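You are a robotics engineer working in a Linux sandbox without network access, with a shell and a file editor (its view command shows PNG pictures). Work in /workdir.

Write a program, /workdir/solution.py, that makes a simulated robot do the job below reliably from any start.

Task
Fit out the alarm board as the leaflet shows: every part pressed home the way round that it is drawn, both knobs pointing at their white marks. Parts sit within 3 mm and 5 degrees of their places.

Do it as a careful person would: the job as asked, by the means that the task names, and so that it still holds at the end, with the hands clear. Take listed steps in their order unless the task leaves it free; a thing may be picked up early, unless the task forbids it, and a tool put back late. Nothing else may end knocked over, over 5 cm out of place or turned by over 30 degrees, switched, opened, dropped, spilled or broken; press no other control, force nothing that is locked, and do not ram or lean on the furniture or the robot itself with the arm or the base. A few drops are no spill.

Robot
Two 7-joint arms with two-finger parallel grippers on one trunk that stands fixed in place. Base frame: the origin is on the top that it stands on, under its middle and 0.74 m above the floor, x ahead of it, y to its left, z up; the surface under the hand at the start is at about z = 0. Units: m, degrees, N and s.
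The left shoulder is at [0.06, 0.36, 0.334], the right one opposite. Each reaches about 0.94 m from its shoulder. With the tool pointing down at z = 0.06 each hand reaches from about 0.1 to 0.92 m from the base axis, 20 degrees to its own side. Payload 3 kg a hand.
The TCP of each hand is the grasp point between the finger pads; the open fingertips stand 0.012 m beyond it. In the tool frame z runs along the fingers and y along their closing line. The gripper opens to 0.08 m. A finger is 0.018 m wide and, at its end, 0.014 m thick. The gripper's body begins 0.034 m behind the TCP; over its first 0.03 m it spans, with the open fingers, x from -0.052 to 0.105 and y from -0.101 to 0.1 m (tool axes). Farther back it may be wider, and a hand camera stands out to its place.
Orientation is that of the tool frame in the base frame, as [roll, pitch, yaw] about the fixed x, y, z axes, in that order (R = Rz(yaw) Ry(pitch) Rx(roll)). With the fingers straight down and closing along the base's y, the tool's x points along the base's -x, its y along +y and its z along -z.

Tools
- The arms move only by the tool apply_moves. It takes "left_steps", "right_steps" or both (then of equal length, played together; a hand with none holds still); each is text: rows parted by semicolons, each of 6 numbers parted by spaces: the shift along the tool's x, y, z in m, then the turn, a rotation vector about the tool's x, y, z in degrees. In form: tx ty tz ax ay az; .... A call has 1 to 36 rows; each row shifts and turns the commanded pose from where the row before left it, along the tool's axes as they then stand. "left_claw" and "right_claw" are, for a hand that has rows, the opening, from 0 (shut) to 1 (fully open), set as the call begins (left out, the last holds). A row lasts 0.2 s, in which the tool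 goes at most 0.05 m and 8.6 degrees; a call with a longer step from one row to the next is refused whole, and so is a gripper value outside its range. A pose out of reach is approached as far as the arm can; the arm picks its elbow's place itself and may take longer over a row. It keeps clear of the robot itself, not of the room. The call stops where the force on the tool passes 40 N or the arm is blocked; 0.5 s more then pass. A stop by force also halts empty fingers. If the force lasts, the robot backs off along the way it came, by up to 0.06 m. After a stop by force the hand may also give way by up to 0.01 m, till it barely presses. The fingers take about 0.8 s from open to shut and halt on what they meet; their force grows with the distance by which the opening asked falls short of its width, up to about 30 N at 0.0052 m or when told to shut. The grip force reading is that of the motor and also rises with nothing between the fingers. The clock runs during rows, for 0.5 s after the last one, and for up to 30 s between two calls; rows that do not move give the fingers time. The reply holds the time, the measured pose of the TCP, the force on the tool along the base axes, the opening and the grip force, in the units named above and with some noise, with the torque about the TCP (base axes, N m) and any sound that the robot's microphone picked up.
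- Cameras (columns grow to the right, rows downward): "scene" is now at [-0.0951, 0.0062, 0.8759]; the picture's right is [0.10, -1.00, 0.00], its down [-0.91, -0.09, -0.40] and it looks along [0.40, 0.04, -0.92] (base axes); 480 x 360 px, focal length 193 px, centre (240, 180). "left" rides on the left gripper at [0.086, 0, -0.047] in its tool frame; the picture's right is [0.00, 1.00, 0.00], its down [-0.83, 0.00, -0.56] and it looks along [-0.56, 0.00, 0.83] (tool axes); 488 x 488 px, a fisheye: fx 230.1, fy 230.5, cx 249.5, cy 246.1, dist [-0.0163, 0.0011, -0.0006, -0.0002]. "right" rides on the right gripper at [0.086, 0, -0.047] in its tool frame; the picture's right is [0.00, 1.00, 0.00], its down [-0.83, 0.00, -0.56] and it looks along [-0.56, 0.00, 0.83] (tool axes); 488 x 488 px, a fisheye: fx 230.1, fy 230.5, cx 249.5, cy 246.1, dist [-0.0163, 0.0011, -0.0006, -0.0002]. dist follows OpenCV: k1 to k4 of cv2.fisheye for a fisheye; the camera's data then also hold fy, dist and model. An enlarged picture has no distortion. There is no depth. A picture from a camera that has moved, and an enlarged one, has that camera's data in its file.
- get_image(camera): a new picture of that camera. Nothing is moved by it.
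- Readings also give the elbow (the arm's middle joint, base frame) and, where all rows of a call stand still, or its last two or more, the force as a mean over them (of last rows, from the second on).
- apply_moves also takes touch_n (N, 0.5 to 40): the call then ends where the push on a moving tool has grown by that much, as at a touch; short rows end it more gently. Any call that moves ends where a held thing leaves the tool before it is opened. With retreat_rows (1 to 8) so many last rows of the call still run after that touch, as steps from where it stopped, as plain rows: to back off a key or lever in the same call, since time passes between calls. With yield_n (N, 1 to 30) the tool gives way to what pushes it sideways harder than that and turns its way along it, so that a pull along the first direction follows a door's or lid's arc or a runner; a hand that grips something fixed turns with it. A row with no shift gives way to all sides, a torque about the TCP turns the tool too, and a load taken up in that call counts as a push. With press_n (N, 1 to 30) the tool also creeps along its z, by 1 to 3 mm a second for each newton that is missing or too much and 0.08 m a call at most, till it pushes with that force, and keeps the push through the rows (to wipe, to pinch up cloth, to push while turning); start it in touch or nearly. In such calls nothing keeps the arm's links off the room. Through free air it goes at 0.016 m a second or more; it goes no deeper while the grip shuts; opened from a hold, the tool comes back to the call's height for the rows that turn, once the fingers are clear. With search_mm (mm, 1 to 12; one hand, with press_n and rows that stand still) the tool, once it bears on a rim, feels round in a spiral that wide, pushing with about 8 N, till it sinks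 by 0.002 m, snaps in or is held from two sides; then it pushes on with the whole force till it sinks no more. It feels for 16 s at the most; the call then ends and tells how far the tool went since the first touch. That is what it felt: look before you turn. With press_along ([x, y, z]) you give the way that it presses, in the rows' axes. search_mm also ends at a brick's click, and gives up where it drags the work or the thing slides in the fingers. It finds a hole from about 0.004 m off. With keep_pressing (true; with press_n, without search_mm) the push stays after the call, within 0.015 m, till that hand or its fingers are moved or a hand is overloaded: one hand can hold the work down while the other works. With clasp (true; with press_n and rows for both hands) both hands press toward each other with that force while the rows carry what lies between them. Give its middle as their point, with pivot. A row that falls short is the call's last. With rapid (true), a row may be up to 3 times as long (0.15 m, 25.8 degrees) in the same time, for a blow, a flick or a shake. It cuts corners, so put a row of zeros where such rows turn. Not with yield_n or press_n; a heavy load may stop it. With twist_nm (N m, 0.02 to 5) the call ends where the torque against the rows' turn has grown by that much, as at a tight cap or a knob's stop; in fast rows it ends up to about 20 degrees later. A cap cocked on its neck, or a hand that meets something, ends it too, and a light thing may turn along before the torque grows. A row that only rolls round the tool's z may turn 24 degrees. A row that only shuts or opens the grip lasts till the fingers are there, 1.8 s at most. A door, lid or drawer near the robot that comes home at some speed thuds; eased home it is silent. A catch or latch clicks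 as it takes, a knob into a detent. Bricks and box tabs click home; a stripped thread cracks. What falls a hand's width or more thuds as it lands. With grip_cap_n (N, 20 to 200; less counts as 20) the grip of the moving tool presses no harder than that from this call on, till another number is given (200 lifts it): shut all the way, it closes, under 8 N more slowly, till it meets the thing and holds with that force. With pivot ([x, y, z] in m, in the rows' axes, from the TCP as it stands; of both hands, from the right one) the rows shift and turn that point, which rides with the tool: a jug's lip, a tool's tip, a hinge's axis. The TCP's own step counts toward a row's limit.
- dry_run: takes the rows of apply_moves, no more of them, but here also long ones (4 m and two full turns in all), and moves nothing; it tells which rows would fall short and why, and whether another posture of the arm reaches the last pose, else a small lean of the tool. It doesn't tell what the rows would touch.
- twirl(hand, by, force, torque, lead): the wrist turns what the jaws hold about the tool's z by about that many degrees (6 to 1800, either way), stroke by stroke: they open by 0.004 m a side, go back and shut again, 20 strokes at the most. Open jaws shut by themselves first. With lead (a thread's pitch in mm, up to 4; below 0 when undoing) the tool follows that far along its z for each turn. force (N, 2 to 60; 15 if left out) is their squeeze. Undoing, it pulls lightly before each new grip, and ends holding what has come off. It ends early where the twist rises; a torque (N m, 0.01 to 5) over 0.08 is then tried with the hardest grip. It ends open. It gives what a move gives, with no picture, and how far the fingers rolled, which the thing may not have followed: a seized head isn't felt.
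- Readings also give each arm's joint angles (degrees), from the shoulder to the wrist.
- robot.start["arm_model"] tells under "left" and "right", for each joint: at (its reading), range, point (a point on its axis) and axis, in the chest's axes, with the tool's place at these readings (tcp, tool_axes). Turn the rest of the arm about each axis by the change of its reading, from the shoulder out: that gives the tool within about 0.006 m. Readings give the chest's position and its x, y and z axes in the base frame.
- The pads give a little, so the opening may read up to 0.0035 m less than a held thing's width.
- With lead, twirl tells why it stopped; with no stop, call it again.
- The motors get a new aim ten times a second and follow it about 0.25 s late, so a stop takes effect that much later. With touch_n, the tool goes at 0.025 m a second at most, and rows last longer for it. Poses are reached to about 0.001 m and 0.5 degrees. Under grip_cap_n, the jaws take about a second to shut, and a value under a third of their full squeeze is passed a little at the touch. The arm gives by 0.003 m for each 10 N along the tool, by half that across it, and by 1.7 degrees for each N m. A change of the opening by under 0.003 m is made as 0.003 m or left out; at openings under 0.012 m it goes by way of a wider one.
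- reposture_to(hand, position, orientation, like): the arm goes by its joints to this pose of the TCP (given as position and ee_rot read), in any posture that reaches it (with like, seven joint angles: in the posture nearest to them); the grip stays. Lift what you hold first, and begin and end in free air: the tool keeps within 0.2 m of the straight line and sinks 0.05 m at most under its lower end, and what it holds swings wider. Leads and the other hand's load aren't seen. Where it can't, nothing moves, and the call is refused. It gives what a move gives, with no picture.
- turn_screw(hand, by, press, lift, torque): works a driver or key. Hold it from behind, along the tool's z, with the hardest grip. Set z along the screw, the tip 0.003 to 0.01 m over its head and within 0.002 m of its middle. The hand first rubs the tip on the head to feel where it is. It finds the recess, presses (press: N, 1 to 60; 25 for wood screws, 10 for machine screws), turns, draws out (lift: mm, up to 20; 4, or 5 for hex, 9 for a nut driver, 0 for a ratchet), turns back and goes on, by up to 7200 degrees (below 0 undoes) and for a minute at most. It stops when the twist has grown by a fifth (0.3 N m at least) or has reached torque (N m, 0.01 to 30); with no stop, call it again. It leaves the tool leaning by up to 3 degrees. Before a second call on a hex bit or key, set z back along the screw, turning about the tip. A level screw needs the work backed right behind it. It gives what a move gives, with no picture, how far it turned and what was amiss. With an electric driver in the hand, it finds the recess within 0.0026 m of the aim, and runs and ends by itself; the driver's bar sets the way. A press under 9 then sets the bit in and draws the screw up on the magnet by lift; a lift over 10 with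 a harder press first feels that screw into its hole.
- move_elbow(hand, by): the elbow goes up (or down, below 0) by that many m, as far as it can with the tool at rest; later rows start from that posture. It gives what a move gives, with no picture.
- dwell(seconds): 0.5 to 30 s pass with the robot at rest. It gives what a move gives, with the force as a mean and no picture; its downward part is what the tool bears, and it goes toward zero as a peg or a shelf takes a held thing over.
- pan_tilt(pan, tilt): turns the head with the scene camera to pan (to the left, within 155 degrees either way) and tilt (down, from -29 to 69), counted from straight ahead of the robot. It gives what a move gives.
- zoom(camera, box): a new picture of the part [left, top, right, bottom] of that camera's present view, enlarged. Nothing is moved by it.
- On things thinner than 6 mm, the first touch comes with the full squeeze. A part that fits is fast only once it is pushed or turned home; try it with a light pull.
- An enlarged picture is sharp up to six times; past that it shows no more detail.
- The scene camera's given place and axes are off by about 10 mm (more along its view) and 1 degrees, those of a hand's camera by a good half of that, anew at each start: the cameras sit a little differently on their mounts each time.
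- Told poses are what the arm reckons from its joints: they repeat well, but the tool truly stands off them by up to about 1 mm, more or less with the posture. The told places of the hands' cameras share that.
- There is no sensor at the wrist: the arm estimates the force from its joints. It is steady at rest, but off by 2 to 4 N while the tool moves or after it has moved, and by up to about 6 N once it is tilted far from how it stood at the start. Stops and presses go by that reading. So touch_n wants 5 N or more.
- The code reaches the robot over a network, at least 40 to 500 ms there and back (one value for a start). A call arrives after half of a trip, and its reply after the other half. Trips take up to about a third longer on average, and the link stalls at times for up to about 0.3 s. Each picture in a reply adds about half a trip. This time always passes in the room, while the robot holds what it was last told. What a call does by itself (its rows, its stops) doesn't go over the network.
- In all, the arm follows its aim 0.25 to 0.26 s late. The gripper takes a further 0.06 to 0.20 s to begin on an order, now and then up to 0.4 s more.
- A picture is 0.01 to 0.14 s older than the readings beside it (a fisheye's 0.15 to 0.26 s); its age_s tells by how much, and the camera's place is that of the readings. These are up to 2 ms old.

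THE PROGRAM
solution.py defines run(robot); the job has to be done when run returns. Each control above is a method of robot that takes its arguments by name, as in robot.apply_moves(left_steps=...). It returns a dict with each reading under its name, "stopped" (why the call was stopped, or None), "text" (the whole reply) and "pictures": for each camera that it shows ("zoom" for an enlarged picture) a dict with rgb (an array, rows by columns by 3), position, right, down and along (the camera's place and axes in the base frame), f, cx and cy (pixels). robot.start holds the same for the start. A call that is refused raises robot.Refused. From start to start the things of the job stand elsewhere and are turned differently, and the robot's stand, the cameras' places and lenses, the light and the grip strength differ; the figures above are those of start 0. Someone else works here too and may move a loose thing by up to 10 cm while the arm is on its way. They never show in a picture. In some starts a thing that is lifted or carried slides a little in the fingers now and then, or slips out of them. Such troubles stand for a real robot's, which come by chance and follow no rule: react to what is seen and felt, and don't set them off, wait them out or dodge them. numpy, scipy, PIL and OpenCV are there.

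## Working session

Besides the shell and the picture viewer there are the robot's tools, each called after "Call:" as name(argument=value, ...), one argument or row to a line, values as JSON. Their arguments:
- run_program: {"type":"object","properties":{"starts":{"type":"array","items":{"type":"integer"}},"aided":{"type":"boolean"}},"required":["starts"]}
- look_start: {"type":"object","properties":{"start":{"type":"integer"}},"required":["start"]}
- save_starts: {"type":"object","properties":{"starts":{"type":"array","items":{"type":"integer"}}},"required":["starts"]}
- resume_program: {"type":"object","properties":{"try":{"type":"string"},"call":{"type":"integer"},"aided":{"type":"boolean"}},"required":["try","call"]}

Start 0 reads:
clock: 0.0
left_position: [0.4663, 0.2763, 0.3184]
left_ee_rot: [-180.0, 0.0, 180.0]
left_contact_force: [0.0, 0.0, 0.0]
left_moment: [0.0, 0.0, 0.0]
left_gripper_width: 0.0799
left_grip_force: 0.0
left_joint angles: [6.7, -22.3, 4.7, 144.0, 2.1, 58.2, 10.0]
left_elbow: [0.0161, 0.358, 0.6581]
right_position: [0.5951, -0.1716, 0.2879]
right_ee_rot: [180.0, 0.0, 180.0]
right_contact_force: [0.0, 0.0, 0.0]
right_moment: [0.0, 0.0, 0.0]
right_gripper_width: 0.0799
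right_grip_force: 0.1
right_joint angles: [14.7, 5.9, 4.8, 118.0, -0.6, 56.1, 19.8]
right_elbow: [0.169, -0.3241, 0.64]
chest position: [0.0001, -0.0002, 0.3341]
chest axes: [[1.0, 0.0, 0.0], [0.0, 1.0, 0.0], [0.0, 0.0, 1.0]]
head pan, tilt: [5.5, 66.2]
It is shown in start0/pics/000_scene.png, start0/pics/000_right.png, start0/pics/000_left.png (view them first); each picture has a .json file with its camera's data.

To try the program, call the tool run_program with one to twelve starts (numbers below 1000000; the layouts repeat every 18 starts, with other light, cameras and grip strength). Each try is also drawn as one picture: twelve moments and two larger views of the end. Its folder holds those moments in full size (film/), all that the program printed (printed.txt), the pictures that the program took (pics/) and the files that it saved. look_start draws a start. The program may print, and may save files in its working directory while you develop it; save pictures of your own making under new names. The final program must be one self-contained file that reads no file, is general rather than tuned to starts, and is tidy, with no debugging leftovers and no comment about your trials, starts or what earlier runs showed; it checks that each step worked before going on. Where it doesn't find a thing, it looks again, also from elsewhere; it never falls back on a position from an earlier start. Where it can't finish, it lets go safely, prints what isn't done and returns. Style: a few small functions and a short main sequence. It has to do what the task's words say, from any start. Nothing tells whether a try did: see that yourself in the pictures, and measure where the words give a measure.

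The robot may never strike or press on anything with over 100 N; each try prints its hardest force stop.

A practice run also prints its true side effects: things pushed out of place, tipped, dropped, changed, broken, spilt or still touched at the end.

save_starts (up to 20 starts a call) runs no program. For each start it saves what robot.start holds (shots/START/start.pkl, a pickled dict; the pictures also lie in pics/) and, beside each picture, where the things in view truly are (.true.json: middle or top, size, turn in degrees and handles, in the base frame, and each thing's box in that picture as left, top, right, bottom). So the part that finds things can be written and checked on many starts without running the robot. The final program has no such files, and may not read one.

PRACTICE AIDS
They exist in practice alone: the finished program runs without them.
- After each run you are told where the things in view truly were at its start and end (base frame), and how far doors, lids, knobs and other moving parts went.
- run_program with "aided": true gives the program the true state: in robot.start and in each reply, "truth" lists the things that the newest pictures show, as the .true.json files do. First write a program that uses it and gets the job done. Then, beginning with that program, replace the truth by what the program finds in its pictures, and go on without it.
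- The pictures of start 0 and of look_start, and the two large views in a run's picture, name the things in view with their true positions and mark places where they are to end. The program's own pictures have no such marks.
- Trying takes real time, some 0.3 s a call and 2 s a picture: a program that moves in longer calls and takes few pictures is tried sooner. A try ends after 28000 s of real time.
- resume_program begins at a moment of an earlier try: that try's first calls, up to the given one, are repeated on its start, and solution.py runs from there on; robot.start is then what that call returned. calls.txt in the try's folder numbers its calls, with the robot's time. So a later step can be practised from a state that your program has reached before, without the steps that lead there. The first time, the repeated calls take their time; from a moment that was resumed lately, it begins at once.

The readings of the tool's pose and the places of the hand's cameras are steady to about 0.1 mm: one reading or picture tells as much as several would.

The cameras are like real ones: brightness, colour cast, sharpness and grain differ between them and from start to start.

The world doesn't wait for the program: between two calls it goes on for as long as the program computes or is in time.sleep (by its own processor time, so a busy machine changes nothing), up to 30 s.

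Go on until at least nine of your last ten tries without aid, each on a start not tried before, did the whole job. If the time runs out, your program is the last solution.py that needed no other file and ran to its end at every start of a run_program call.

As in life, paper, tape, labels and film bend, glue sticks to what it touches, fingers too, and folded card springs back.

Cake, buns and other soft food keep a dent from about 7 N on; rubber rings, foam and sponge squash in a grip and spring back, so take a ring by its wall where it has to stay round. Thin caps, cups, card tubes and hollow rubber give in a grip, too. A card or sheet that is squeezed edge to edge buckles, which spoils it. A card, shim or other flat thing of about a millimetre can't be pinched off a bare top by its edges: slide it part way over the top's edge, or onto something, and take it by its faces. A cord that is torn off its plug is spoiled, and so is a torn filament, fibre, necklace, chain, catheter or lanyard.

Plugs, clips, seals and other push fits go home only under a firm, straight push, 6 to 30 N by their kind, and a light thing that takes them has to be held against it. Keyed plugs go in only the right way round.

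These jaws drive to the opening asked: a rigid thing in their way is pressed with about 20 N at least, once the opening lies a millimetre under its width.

```bash
cd /workdir; ls -laR . | head -50; cat start0/pics/*.json; nproc; free -g; python3 -c "import cv2, numpy, scipy; print(cv2.__version__, numpy.__version__, scipy.__version__)"
```

```text
.:
total 16
drwxr-xr-x  4 agent agent 4096 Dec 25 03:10 .
drwxr-xr-x 22 root  root  4096 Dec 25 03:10 ..
drwxr-xr-x  2 agent agent 4096 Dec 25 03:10 pics
drwxr-xr-x  3 agent agent 4096 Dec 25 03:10 start0

./pics:
total 8
drwxr-xr-x 2 agent agent 4096 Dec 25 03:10 .
drwxr-xr-x 4 agent agent 4096 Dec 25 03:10 ..

./start0:
total 12
drwxr-xr-x 3 agent agent 4096 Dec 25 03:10 .
drwxr-xr-x 4 agent agent 4096 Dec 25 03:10 ..
drwxr-xr-x 2 agent agent 4096 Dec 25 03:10 pics

./start0/pics:
total 844
drwxr-xr-x 2 agent agent   4096 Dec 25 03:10 .
drwxr-xr-x 3 agent agent   4096 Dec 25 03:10 ..
-rw-r--r-- 1 agent agent    273 Jan  1  1970 000_left.json
-rw-r--r-- 1 agent agent 331694 Jan  1  1970 000_left.png
-rw-r--r-- 1 agent agent    273 Jan  1  1970 000_right.json
-rw-r--r-- 1 agent agent 278088 Jan  1  1970 000_right.png
-rw-r--r-- 1 agent agent    198 Jan  1  1970 000_scene.json
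-rw-r--r-- 1 agent agent 232490 Jan  1  1970 000_scene.png
{"position": [0.3799, 0.2764, 0.3655], "right": [-0.0007, 1.0, 0.0007], "down": [0.8276, 0.0002, 0.5613], "along": [0.5613, 0.0009, -0.8276], "f": 230.1, "cx": 249.5, "cy": 246.1, "fy": 230.5, "dist": [-0.0163, 0.0011, -0.0006, -0.0002], "model": "fisheye", "age_s": 0.233}{"position": [0.5085, -0.1711, 0.3348], "right": [-0.0003, 1.0, 0.0009], "down": [0.8272, -0.0003, 0.562], "along": [0.562, 0.0009, -0.8272], "f": 230.1, "cx": 249.5, "cy": 246.1, "fy": 230.5, "dist": [-0.0163, 0.0011, -0.0006, -0.0002], "model": "fisheye", "age_s": 0.223}{"position": [-0.0951, 0.0062, 0.8759], "right": [0.0952, -0.9955, 0.0], "down": [-0.9111, -0.0871, -0.4029], "along": [0.401, 0.0383, -0.9153], "f": 193.1, "cx": 240.0, "cy": 180.0, "age_s": 0.047}2
               total        used        free      shared  buff/cache   available
Mem:               3           0           3           0           0           3
Swap:              0           0           0
4.12.0 2.3.5 1.16.1
```

View /workdir/start0/pics/000_scene.png

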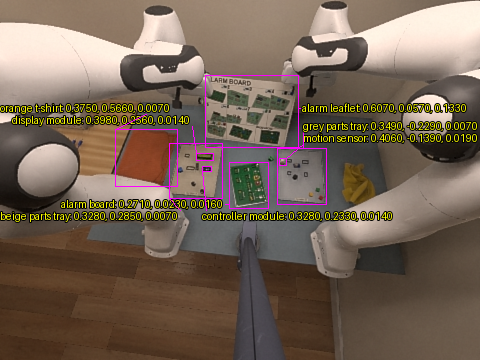

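View /workdir/start0/pics/000_right.png

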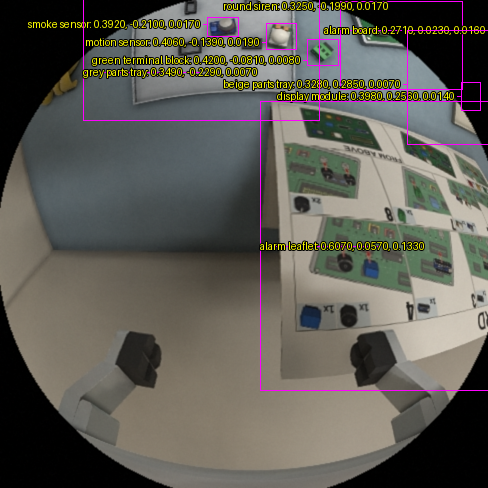

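View /workdir/start0/pics/000_left.png

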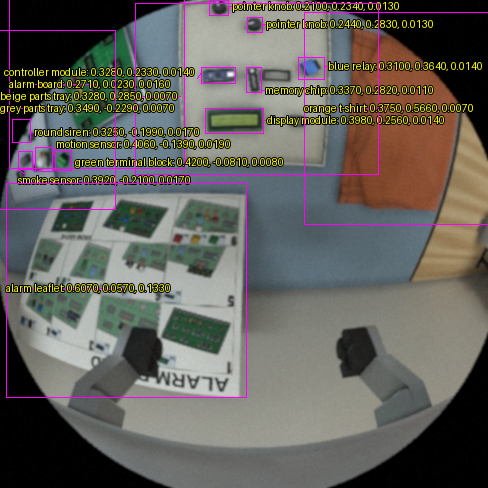

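Call:
save_starts(
  starts=[0,1,2,3,4,5,6,7,8,9,10,11,12,13,14,15,16,17],
)

```text
shots/0: start.pkl, pics/000_scene.true.json, pics/000_right.true.json, pics/000_left.true.json
shots/1: start.pkl, pics/000_scene.true.json, pics/000_right.true.json, pics/000_left.true.json
shots/2: start.pkl, pics/000_scene.true.json, pics/000_right.true.json, pics/000_left.true.json
shots/3: start.pkl, pics/000_scene.true.json, pics/000_right.true.json, pics/000_left.true.json
shots/4: start.pkl, pics/000_scene.true.json, pics/000_right.true.json, pics/000_left.true.json
shots/5: start.pkl, pics/000_scene.true.json, pics/000_right.true.json, pics/000_left.true.json
shots/6: start.pkl, pics/000_scene.true.json, pics/000_right.true.json, pics/000_left.true.json
shots/7: start.pkl, pics/000_scene.true.json, pics/000_right.true.json, pics/000_left.true.json
shots/8: start.pkl, pics/000_scene.true.json, pics/000_right.true.json, pics/000_left.true.json
shots/9: start.pkl, pics/000_scene.true.json, pics/000_right.true.json, pics/000_left.true.json
shots/10: start.pkl, pics/000_scene.true.json, pics/000_right.true.json, pics/000_left.true.json
shots/11: start.pkl, pics/000_scene.true.json, pics/000_right.true.json, pics/000_left.true.json
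shots/12: start.pkl, pics/000_scene.true.json, pics/000_right.true.json, pics/000_left.true.json
shots/13: start.pkl, pics/000_scene.true.json, pics/000_right.true.json, pics/000_left.true.json
shots/14: start.pkl, pics/000_scene.true.json, pics/000_right.true.json, pics/000_left.true.json
shots/15: start.pkl, pics/000_scene.true.json, pics/000_right.true.json, pics/000_left.true.json
shots/16: start.pkl, pics/000_scene.true.json, pics/000_right.true.json, pics/000_left.true.json
shots/17: start.pkl, pics/000_scene.true.json, pics/000_right.true.json, pics/000_left.true.json
```

Call:
look_start(
  start=1,
)

```text
clock: 0.0
left_position: [0.3967, 0.5094, 0.3138]
left_ee_rot: [180.0, 0.0, 180.0]
left_contact_force: [0.0, 0.0, 0.0]
left_moment: [0.0, 0.0, 0.0]
left_gripper_width: 0.08
left_grip_force: 0.0
left_joint angles: [-23.2, -30.9, -0.7, 151.8, -0.4, 59.0, -23.6]
left_elbow: [-0.024, 0.3251, 0.6482]
right_position: [0.5159, 0.0005, 0.3422]
right_ee_rot: [180.0, 0.0, -180.0]
right_contact_force: [0.0, 0.0, 0.0]
right_moment: [0.0, 0.0, 0.0]
right_gripper_width: 0.08
right_grip_force: 0.0
right_joint angles: [33.9, 5.3, 4.6, 110.4, -0.5, 64.4, 38.6]
right_elbow: [0.1489, -0.2931, 0.6408]
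chest position: [0.0, 0.0, 0.334]
chest axes: [[1.0, 0.0, 0.0], [0.0, 1.0, 0.0], [0.0, 0.0, 1.0]]
head pan, tilt: [24.6, 65.4]
pictures: runs/002_start1/pics/000_scene.png, runs/002_start1/pics/000_right.png, runs/002_start1/pics/000_left.png
```

```bash
cd /workdir; ls -R shots/0 runs; cat shots/0/pics/000_scene.true.json; echo; cat shots/0/pics/000_left.true.json; echo; cat shots/0/pics/000_right.true.json; python3 -c "
import pickle
d=pickle.load(open('shots/0/start.pkl','rb'))
for k,v in d.items():
    if k=='pictures':
        for c,p in v.items(): print(c,{a:(b if a!='rgb' else b.shape) for a,b in p.items()})
    else: print(k,repr(v))
"
```

```text
runs:
002_start1

runs/002_start1:
pics

runs/002_start1/pics:
000_left.json
000_left.png
000_right.json
000_right.png
000_scene.json
000_scene.png

shots/0:
pics
start.pkl

shots/0/pics:
000_left.json
000_left.png
000_left.true.json
000_right.json
000_right.png
000_right.true.json
000_scene.json
000_scene.png
000_scene.true.json
{"time_s": 0.0, "things": [{"name": "alarm board", "centre": [0.271, 0.023, 0.016], "size": [0.212, 0.152, 0.031], "yaw": 16.0, "tilt": 0, "foot_top_z": [0.0, 0.031], "box": [229, 162, 268, 208]}, {"name": "memory chip", "centre": [0.337, 0.282, 0.011], "size": [0.037, 0.014, 0.012], "yaw": 8.0, "tilt": 0, "foot_top_z": [0.005, 0.017]}, {"name": "controller module", "centre": [0.328, 0.233, 0.014], "size": [0.045, 0.019, 0.017], "yaw": -90.0, "tilt": 0, "foot_top_z": [0.006, 0.023], "box": [202, 166, 211, 171]}, {"name": "blue relay", "centre": [0.31, 0.364, 0.014], "size": [0.022, 0.017, 0.024], "yaw": 30.0, "tilt": 90, "foot_top_z": [0.005, 0.022]}, {"name": "round siren", "centre": [0.325, -0.199, 0.017], "size": [0.023, 0.023, 0.023], "yaw": -35.0, "tilt": 0, "foot_top_z": [0.005, 0.028]},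 {"name": "display module", "centre": [0.398, 0.256, 0.014], "size": [0.08, 0.036, 0.017], "yaw": -90.0, "tilt": 0, "foot_top_z": [0.006, 0.023], "box": [196, 153, 213, 160]}, {"name": "motion sensor", "centre": [0.406, -0.139, 0.019], "size": [0.033, 0.025, 0.028], "yaw": 168.0, "tilt": 0, "foot_top_z": [0.005, 0.033], "box": [279, 158, 286, 165]}, {"name": "smoke sensor", "centre": [0.392, -0.21, 0.017], "size": [0.033, 0.022, 0.024], "yaw": -82.0, "tilt": 0, "foot_top_z": [0.005, 0.029]}, {"name": "green terminal block", "centre": [0.42, -0.081, 0.008], "size": [0.016, 0.022, 0.024], "yaw": 137.0, "tilt": 90, "foot_top_z": [0.0, 0.016]}, {"name": "pointer knob", "centre": [0.244, 0.283, 0.013], "size": [0.02, 0.02, 0.016], "yaw": -166.0, "tilt": 0, "foot_top_z": [0.005, 0.021]}, {"name": "pointer knob", "centre": [0.21, 0.234, 0.013], "size": [0.02, 0.02, 0.016], "yaw": 105.0, "tilt": 0, "foot_top_z": [0.005, 0.021]}, {"name": "alarm leaflet", "centre": [0.607, 0.057, 0.133], "size": [0.42, 0.193, 0.265], "yaw": -93.0, "tilt": 0, "foot_top_z": [0.0, 0.265], "box": [205, 75, 298, 147]}, {"name": "beige parts tray", "centre": [0.328, 0.285, 0.007], "size": [0.22, 0.28, 0.013], "yaw": -90.0, "tilt": 0, "foot_top_z": [0.0, 0.013], "box": [169, 143, 222, 198]}, {"name": "grey parts tray", "centre": [0.349, -0.229, 0.007], "size": [0.22, 0.28, 0.013], "yaw": -90.0, "tilt": 0, "foot_top_z": [0.0, 0.013], "box": [277, 148, 326, 204]}, {"name": "orange t-shirt", "centre": [0.375, 0.566, 0.007], "corners": [[0.22, 0.667, 0.022], [0.216, 0.434, 0.004], [0.533, 0.433, 0.003], [0.53, 0.674, 0.006]], "top_z": 0.027, "own_corners": [[0.237, 0.434, 0.011], [0.512, 0.433, 0.011], [0.422, 0.542, 0.005], [0.328, 0.544, 0.005]], "lies_open": 0.44, "neck": [0.375, 0.455, 0.006], "box": [115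, 129, 177, 186]}]}
{"time_s": 0.0, "things": [{"name": "alarm board", "centre": [0.271, 0.023, 0.016], "size": [0.212, 0.152, 0.031], "yaw": 16.0, "tilt": 0, "foot_top_z": [0.0, 0.031], "box": [9, -4, 184, 168]}, {"name": "memory chip", "centre": [0.337, 0.282, 0.011], "size": [0.037, 0.014, 0.012], "yaw": 8.0, "tilt": 0, "foot_top_z": [0.005, 0.017], "box": [246, 67, 261, 92]}, {"name": "controller module", "centre": [0.328, 0.233, 0.014], "size": [0.045, 0.019, 0.017], "yaw": -90.0, "tilt": 0, "foot_top_z": [0.006, 0.023], "box": [201, 67, 235, 83]}, {"name": "blue relay", "centre": [0.31, 0.364, 0.014], "size": [0.022, 0.017, 0.024], "yaw": 30.0, "tilt": 90, "foot_top_z": [0.005, 0.022], "box": [298, 57, 324, 79]}, {"name": "round siren", "centre": [0.325, -0.199, 0.017], "size": [0.023, 0.023, 0.023], "yaw": -35.0, "tilt": 0, "foot_top_z": [0.005, 0.028], "box": [12, 119, 30, 142]}, {"name": "display module", "centre": [0.398, 0.256, 0.014], "size": [0.08, 0.036, 0.017], "yaw": -90.0, "tilt": 0, "foot_top_z": [0.006, 0.023], "box": [205, 108, 263, 133]}, {"name": "motion sensor", "centre": [0.406, -0.139, 0.019], "size": [0.033, 0.025, 0.028], "yaw": 168.0, "tilt": 0, "foot_top_z": [0.005, 0.033], "box": [35, 147, 52, 171]}, {"name": "smoke sensor", "centre": [0.392, -0.21, 0.017], "size": [0.033, 0.022, 0.024], "yaw": -82.0, "tilt": 0, "foot_top_z": [0.005, 0.029], "box": [18, 151, 32, 169]}, {"name": "green terminal block", "centre": [0.42, -0.081, 0.008], "size": [0.016, 0.022, 0.024], "yaw": 137.0, "tilt": 90, "foot_top_z": [0.0, 0.016], "box": [55, 150, 71, 170]}, {"name": "pointer knob", "centre": [0.244, 0.283, 0.013], "size": [0.02, 0.02, 0.016], "yaw": -166.0, "tilt": 0, "foot_top_z": [0.005, 0.021], "box": [247, 17, 262, 32]}, {"name": "pointer knob", "centre":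 [0.21, 0.234, 0.013], "size": [0.02, 0.02, 0.016], "yaw": 105.0, "tilt": 0, "foot_top_z": [0.005, 0.021], "box": [209, 0, 228, 15]}, {"name": "alarm leaflet", "centre": [0.607, 0.057, 0.133], "size": [0.42, 0.193, 0.265], "yaw": -93.0, "tilt": 0, "foot_top_z": [0.0, 0.265], "box": [6, 183, 246, 397]}, {"name": "beige parts tray", "centre": [0.328, 0.285, 0.007], "size": [0.22, 0.28, 0.013], "yaw": -90.0, "tilt": 0, "foot_top_z": [0.0, 0.013], "box": [135, 3, 378, 174]}, {"name": "grey parts tray", "centre": [0.349, -0.229, 0.007], "size": [0.22, 0.28, 0.013], "yaw": -90.0, "tilt": 0, "foot_top_z": [0.0, 0.013], "box": [-4, 30, 115, 209]}, {"name": "orange t-shirt", "centre": [0.375, 0.566, 0.007], "corners": [[0.22, 0.667, 0.022], [0.216, 0.434, 0.004], [0.533, 0.433, 0.003], [0.53, 0.674, 0.006]], "top_z": 0.027, "own_corners": [[0.237, 0.434, 0.011], [0.512, 0.433, 0.011], [0.422, 0.542, 0.005], [0.328, 0.544, 0.005]], "lies_open": 0.44, "neck": [0.375, 0.455, 0.006], "box": [304, 12, 501, 224]}]}
{"time_s": 0.0, "things": [{"name": "alarm board", "centre": [0.271, 0.023, 0.016], "size": [0.212, 0.152, 0.031], "yaw": 16.0, "tilt": 0, "foot_top_z": [0.0, 0.031], "box": [340, 1, 462, 89]}, {"name": "memory chip", "centre": [0.337, 0.282, 0.011], "size": [0.037, 0.014, 0.012], "yaw": 8.0, "tilt": 0, "foot_top_z": [0.005, 0.017]}, {"name": "controller module", "centre": [0.328, 0.233, 0.014], "size": [0.045, 0.019, 0.017], "yaw": -90.0, "tilt": 0, "foot_top_z": [0.006, 0.023]}, {"name": "blue relay", "centre": [0.31, 0.364, 0.014], "size": [0.022, 0.017, 0.024], "yaw": 30.0, "tilt": 90, "foot_top_z": [0.005, 0.022]}, {"name": "round siren", "centre": [0.325, -0.199, 0.017], "size": [0.023, 0.023, 0.023], "yaw": -35.0, "tilt": 0, "foot_top_z": [0.005, 0.028], "box": [223,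 -10, 241, -4]}, {"name": "display module", "centre": [0.398, 0.256, 0.014], "size": [0.08, 0.036, 0.017], "yaw": -90.0, "tilt": 0, "foot_top_z": [0.006, 0.023], "box": [461, 82, 480, 110]}, {"name": "motion sensor", "centre": [0.406, -0.139, 0.019], "size": [0.033, 0.025, 0.028], "yaw": 168.0, "tilt": 0, "foot_top_z": [0.005, 0.033], "box": [266, 23, 296, 49]}, {"name": "smoke sensor", "centre": [0.392, -0.21, 0.017], "size": [0.033, 0.022, 0.024], "yaw": -82.0, "tilt": 0, "foot_top_z": [0.005, 0.029], "box": [207, 17, 238, 36]}, {"name": "green terminal block", "centre": [0.42, -0.081, 0.008], "size": [0.016, 0.022, 0.024], "yaw": 137.0, "tilt": 90, "foot_top_z": [0.0, 0.016], "box": [307, 39, 338, 65]}, {"name": "pointer knob", "centre": [0.244, 0.283, 0.013], "size": [0.02, 0.02, 0.016], "yaw": -166.0, "tilt": 0, "foot_top_z": [0.005, 0.021]}, {"name": "pointer knob", "centre": [0.21, 0.234, 0.013], "size": [0.02, 0.02, 0.016], "yaw": 105.0, "tilt": 0, "foot_top_z": [0.005, 0.021]}, {"name": "alarm leaflet", "centre": [0.607, 0.057, 0.133], "size": [0.42, 0.193, 0.265], "yaw": -93.0, "tilt": 0, "foot_top_z": [0.0, 0.265], "box": [260, 101, 496, 390]}, {"name": "beige parts tray", "centre": [0.328, 0.285, 0.007], "size": [0.22, 0.28, 0.013], "yaw": -90.0, "tilt": 0, "foot_top_z": [0.0, 0.013], "box": [407, 30, 491, 144]}, {"name": "grey parts tray", "centre": [0.349, -0.229, 0.007], "size": [0.22, 0.28, 0.013], "yaw": -90.0, "tilt": 0, "foot_top_z": [0.0, 0.013], "box": [83, -7, 319, 120]}, {"name": "orange t-shirt", "centre": [0.375, 0.566, 0.007], "corners": [[0.22, 0.667, 0.022], [0.216, 0.434, 0.004], [0.533, 0.433, 0.003], [0.53, 0.674, 0.006]], "top_z": 0.027, "own_corners": [[0.237, 0.434, 0.011], [0.512, 0.433, 0.011], [0.422, 0.542, 0.005], [0.328, 0.544, 0.005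]], "lies_open": 0.44, "neck": [0.375, 0.455, 0.006]}]}stopped None
text 'clock: 0.0\nleft_position: [0.4663, 0.2763, 0.3184]\nleft_ee_rot: [-180.0, 0.0, 180.0]\nleft_contact_force: [0.0, 0.0, 0.0]\nleft_moment: [0.0, 0.0, 0.0]\nleft_gripper_width: 0.0799\nleft_grip_force: 0.0\nleft_joint angles: [6.7, -22.3, 4.7, 144.0, 2.1, 58.2, 10.0]\nleft_elbow: [0.0161, 0.358, 0.6581]\nright_position: [0.5951, -0.1716, 0.2879]\nright_ee_rot: [180.0, 0.0, 180.0]\nright_contact_force: [0.0, 0.0, 0.0]\nright_moment: [0.0, 0.0, 0.0]\nright_gripper_width: 0.0799\nright_grip_force: 0.1\nright_joint angles: [14.7, 5.9, 4.8, 118.0, -0.6, 56.1, 19.8]\nright_elbow: [0.169, -0.3241, 0.64]\nchest position: [0.0001, -0.0002, 0.3341]\nchest axes: [[1.0, 0.0, 0.0], [0.0, 1.0, 0.0], [0.0, 0.0, 1.0]]\nhead pan, tilt: [5.5, 66.2]'
clock 0.0
left_position [0.4663, 0.2763, 0.3184]
left_ee_rot [-180.0, 0.0, 180.0]
left_contact_force [0.0, 0.0, 0.0]
left_moment [0.0, 0.0, 0.0]
left_gripper_width 0.0799
left_grip_force 0.0
left_joint angles [6.7, -22.3, 4.7, 144.0, 2.1, 58.2, 10.0]
left_elbow [0.0161, 0.358, 0.6581]
right_position [0.5951, -0.1716, 0.2879]
right_ee_rot [180.0, 0.0, 180.0]
right_contact_force [0.0, 0.0, 0.0]
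right_moment [0.0, 0.0, 0.0]
right_gripper_width 0.0799
right_grip_force 0.1
right_joint angles [14.7, 5.9, 4.8, 118.0, -0.6, 56.1, 19.8]
right_elbow [0.169, -0.3241, 0.64]
chest position [0.0001, -0.0002, 0.3341]
chest axes [[1.0, 0.0, 0.0], [0.0, 1.0, 0.0], [0.0, 0.0, 1.0]]
head pan, tilt [5.5, 66.2]
scene {'position': array([-0.0951,  0.0062,  0.8759]), 'right': array([ 0.0952, -0.9955,  0.    ]), 'down': array([-0.9111, -0.0871, -0.4029]), 'along': array([ 0.401 ,  0.0383, -0.9153]), 'f': 193.1, 'cx': 240.0, 'cy': 180.0, 'age_s': 0.047, 'rgb': (360, 480, 3)}
right {'position': array([ 0.5085, -0.1711,  0.3348]), 'right': array([-3.e-04,  1.e+00,  9.e-04]), 'down': array([ 8.272e-01, -3.000e-04,  5.620e-01]), 'along': array([ 0.562 ,  0.0009, -0.8272]), 'f': 230.1, 'cx': 249.5, 'cy': 246.1, 'fy': 230.5, 'dist': array([-0.0163,  0.0011, -0.0006, -0.0002]), 'model': 'fisheye', 'age_s': 0.223, 'rgb': (488, 488, 3)}
left {'position': array([0.3799, 0.2764, 0.3655]), 'right': array([-7.e-04,  1.e+00,  7.e-04]), 'down': array([8.276e-01, 2.000e-04, 5.613e-01]), 'along': array([ 0.5613,  0.0009, -0.8276]), 'f': 230.1, 'cx': 249.5, 'cy': 246.1, 'fy': 230.5, 'dist': array([-0.0163,  0.0011, -0.0006, -0.0002]), 'model': 'fisheye', 'age_s': 0.233, 'rgb': (488, 488, 3)}
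arm_model {'left': {'at': [6.74, -22.28, 4.67, 144.02, 2.07, 58.22, 9.96], 'range': [[-164.0, 164.0], [-99.0, 99.0], [-164.0, 164.0], [6.0, 174.0], [-164.0, 164.0], [-33.0, 179.0], [-209.0, 119.0]], 'point': [[0.06, 0.36, 0.0], [0.06, 0.36, 0.0], [-0.059, 0.3741, 0.2925], [0.0158, 0.3585, 0.3236], [0.3795, 0.2915, 0.1914], [0.3795, 0.2915, 0.1914], [0.4662, 0.2763, 0.0843]], 'axis': [[0.0, 0.0, -1.0], [0.1173, 0.9931, 0.0], [0.3764, -0.0445, -0.9254], [0.1918, 0.981, 0.0309], [-0.8371, 0.1471, 0.5269], [0.1732, 0.9849, 0.0002], [0.0003, -0.0003, 1.0]], 'slides': [False, False, False, False, False, False, False], 'tcp': [0.4662, 0.2763, -0.0157], 'tool_axes': [[-1.0, 0.0002, 0.0003], [0.0002, 1.0, 0.0003], [-0.0003, 0.0003, -1.0]]}, 'right': {'at': [14.66, 5.87, 4.83, 117.96, -0.56, 56.14, 19.79], 'range': [[-164.0, 164.0], [-99.0, 99.0], [-164.0, 164.0], [6.0, 174.0], [-164.0, 164.0], [-33.0, 179.0], [-209.0, 119.0]], 'point': [[0.06, -0.36, 0.0], [0.06, -0.36, 0.0], [0.0912, -0.3518, 0.3144], [0.1686, -0.3244, 0.306], [0.5123, -0.2016, 0.1609], [0.5123, -0.2016, 0.1609], [0.5952, -0.1718, 0.0539]], 'axis': [[0.0, 0.0, 1.0], [-0.2531, 0.9674, 0.0], [0.0989, 0.0259, 0.9948], [-0.3332, 0.9428, 0.0086], [0.7818, 0.2814, -0.5564], [-0.3383, 0.941, 0.0005], [0.0006, 0.0008, -1.0]], 'slides': [False, False, False, False, False, False, False], 'tcp': [0.5952, -0.1717, -0.0461], 'tool_axes': [[-1.0, 0.0003, -0.0006], [0.0003, 1.0, 0.0008], [0.0006, 0.0008, -1.0]]}}
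```

View /workdir/runs/002_start1/pics/000_scene.png

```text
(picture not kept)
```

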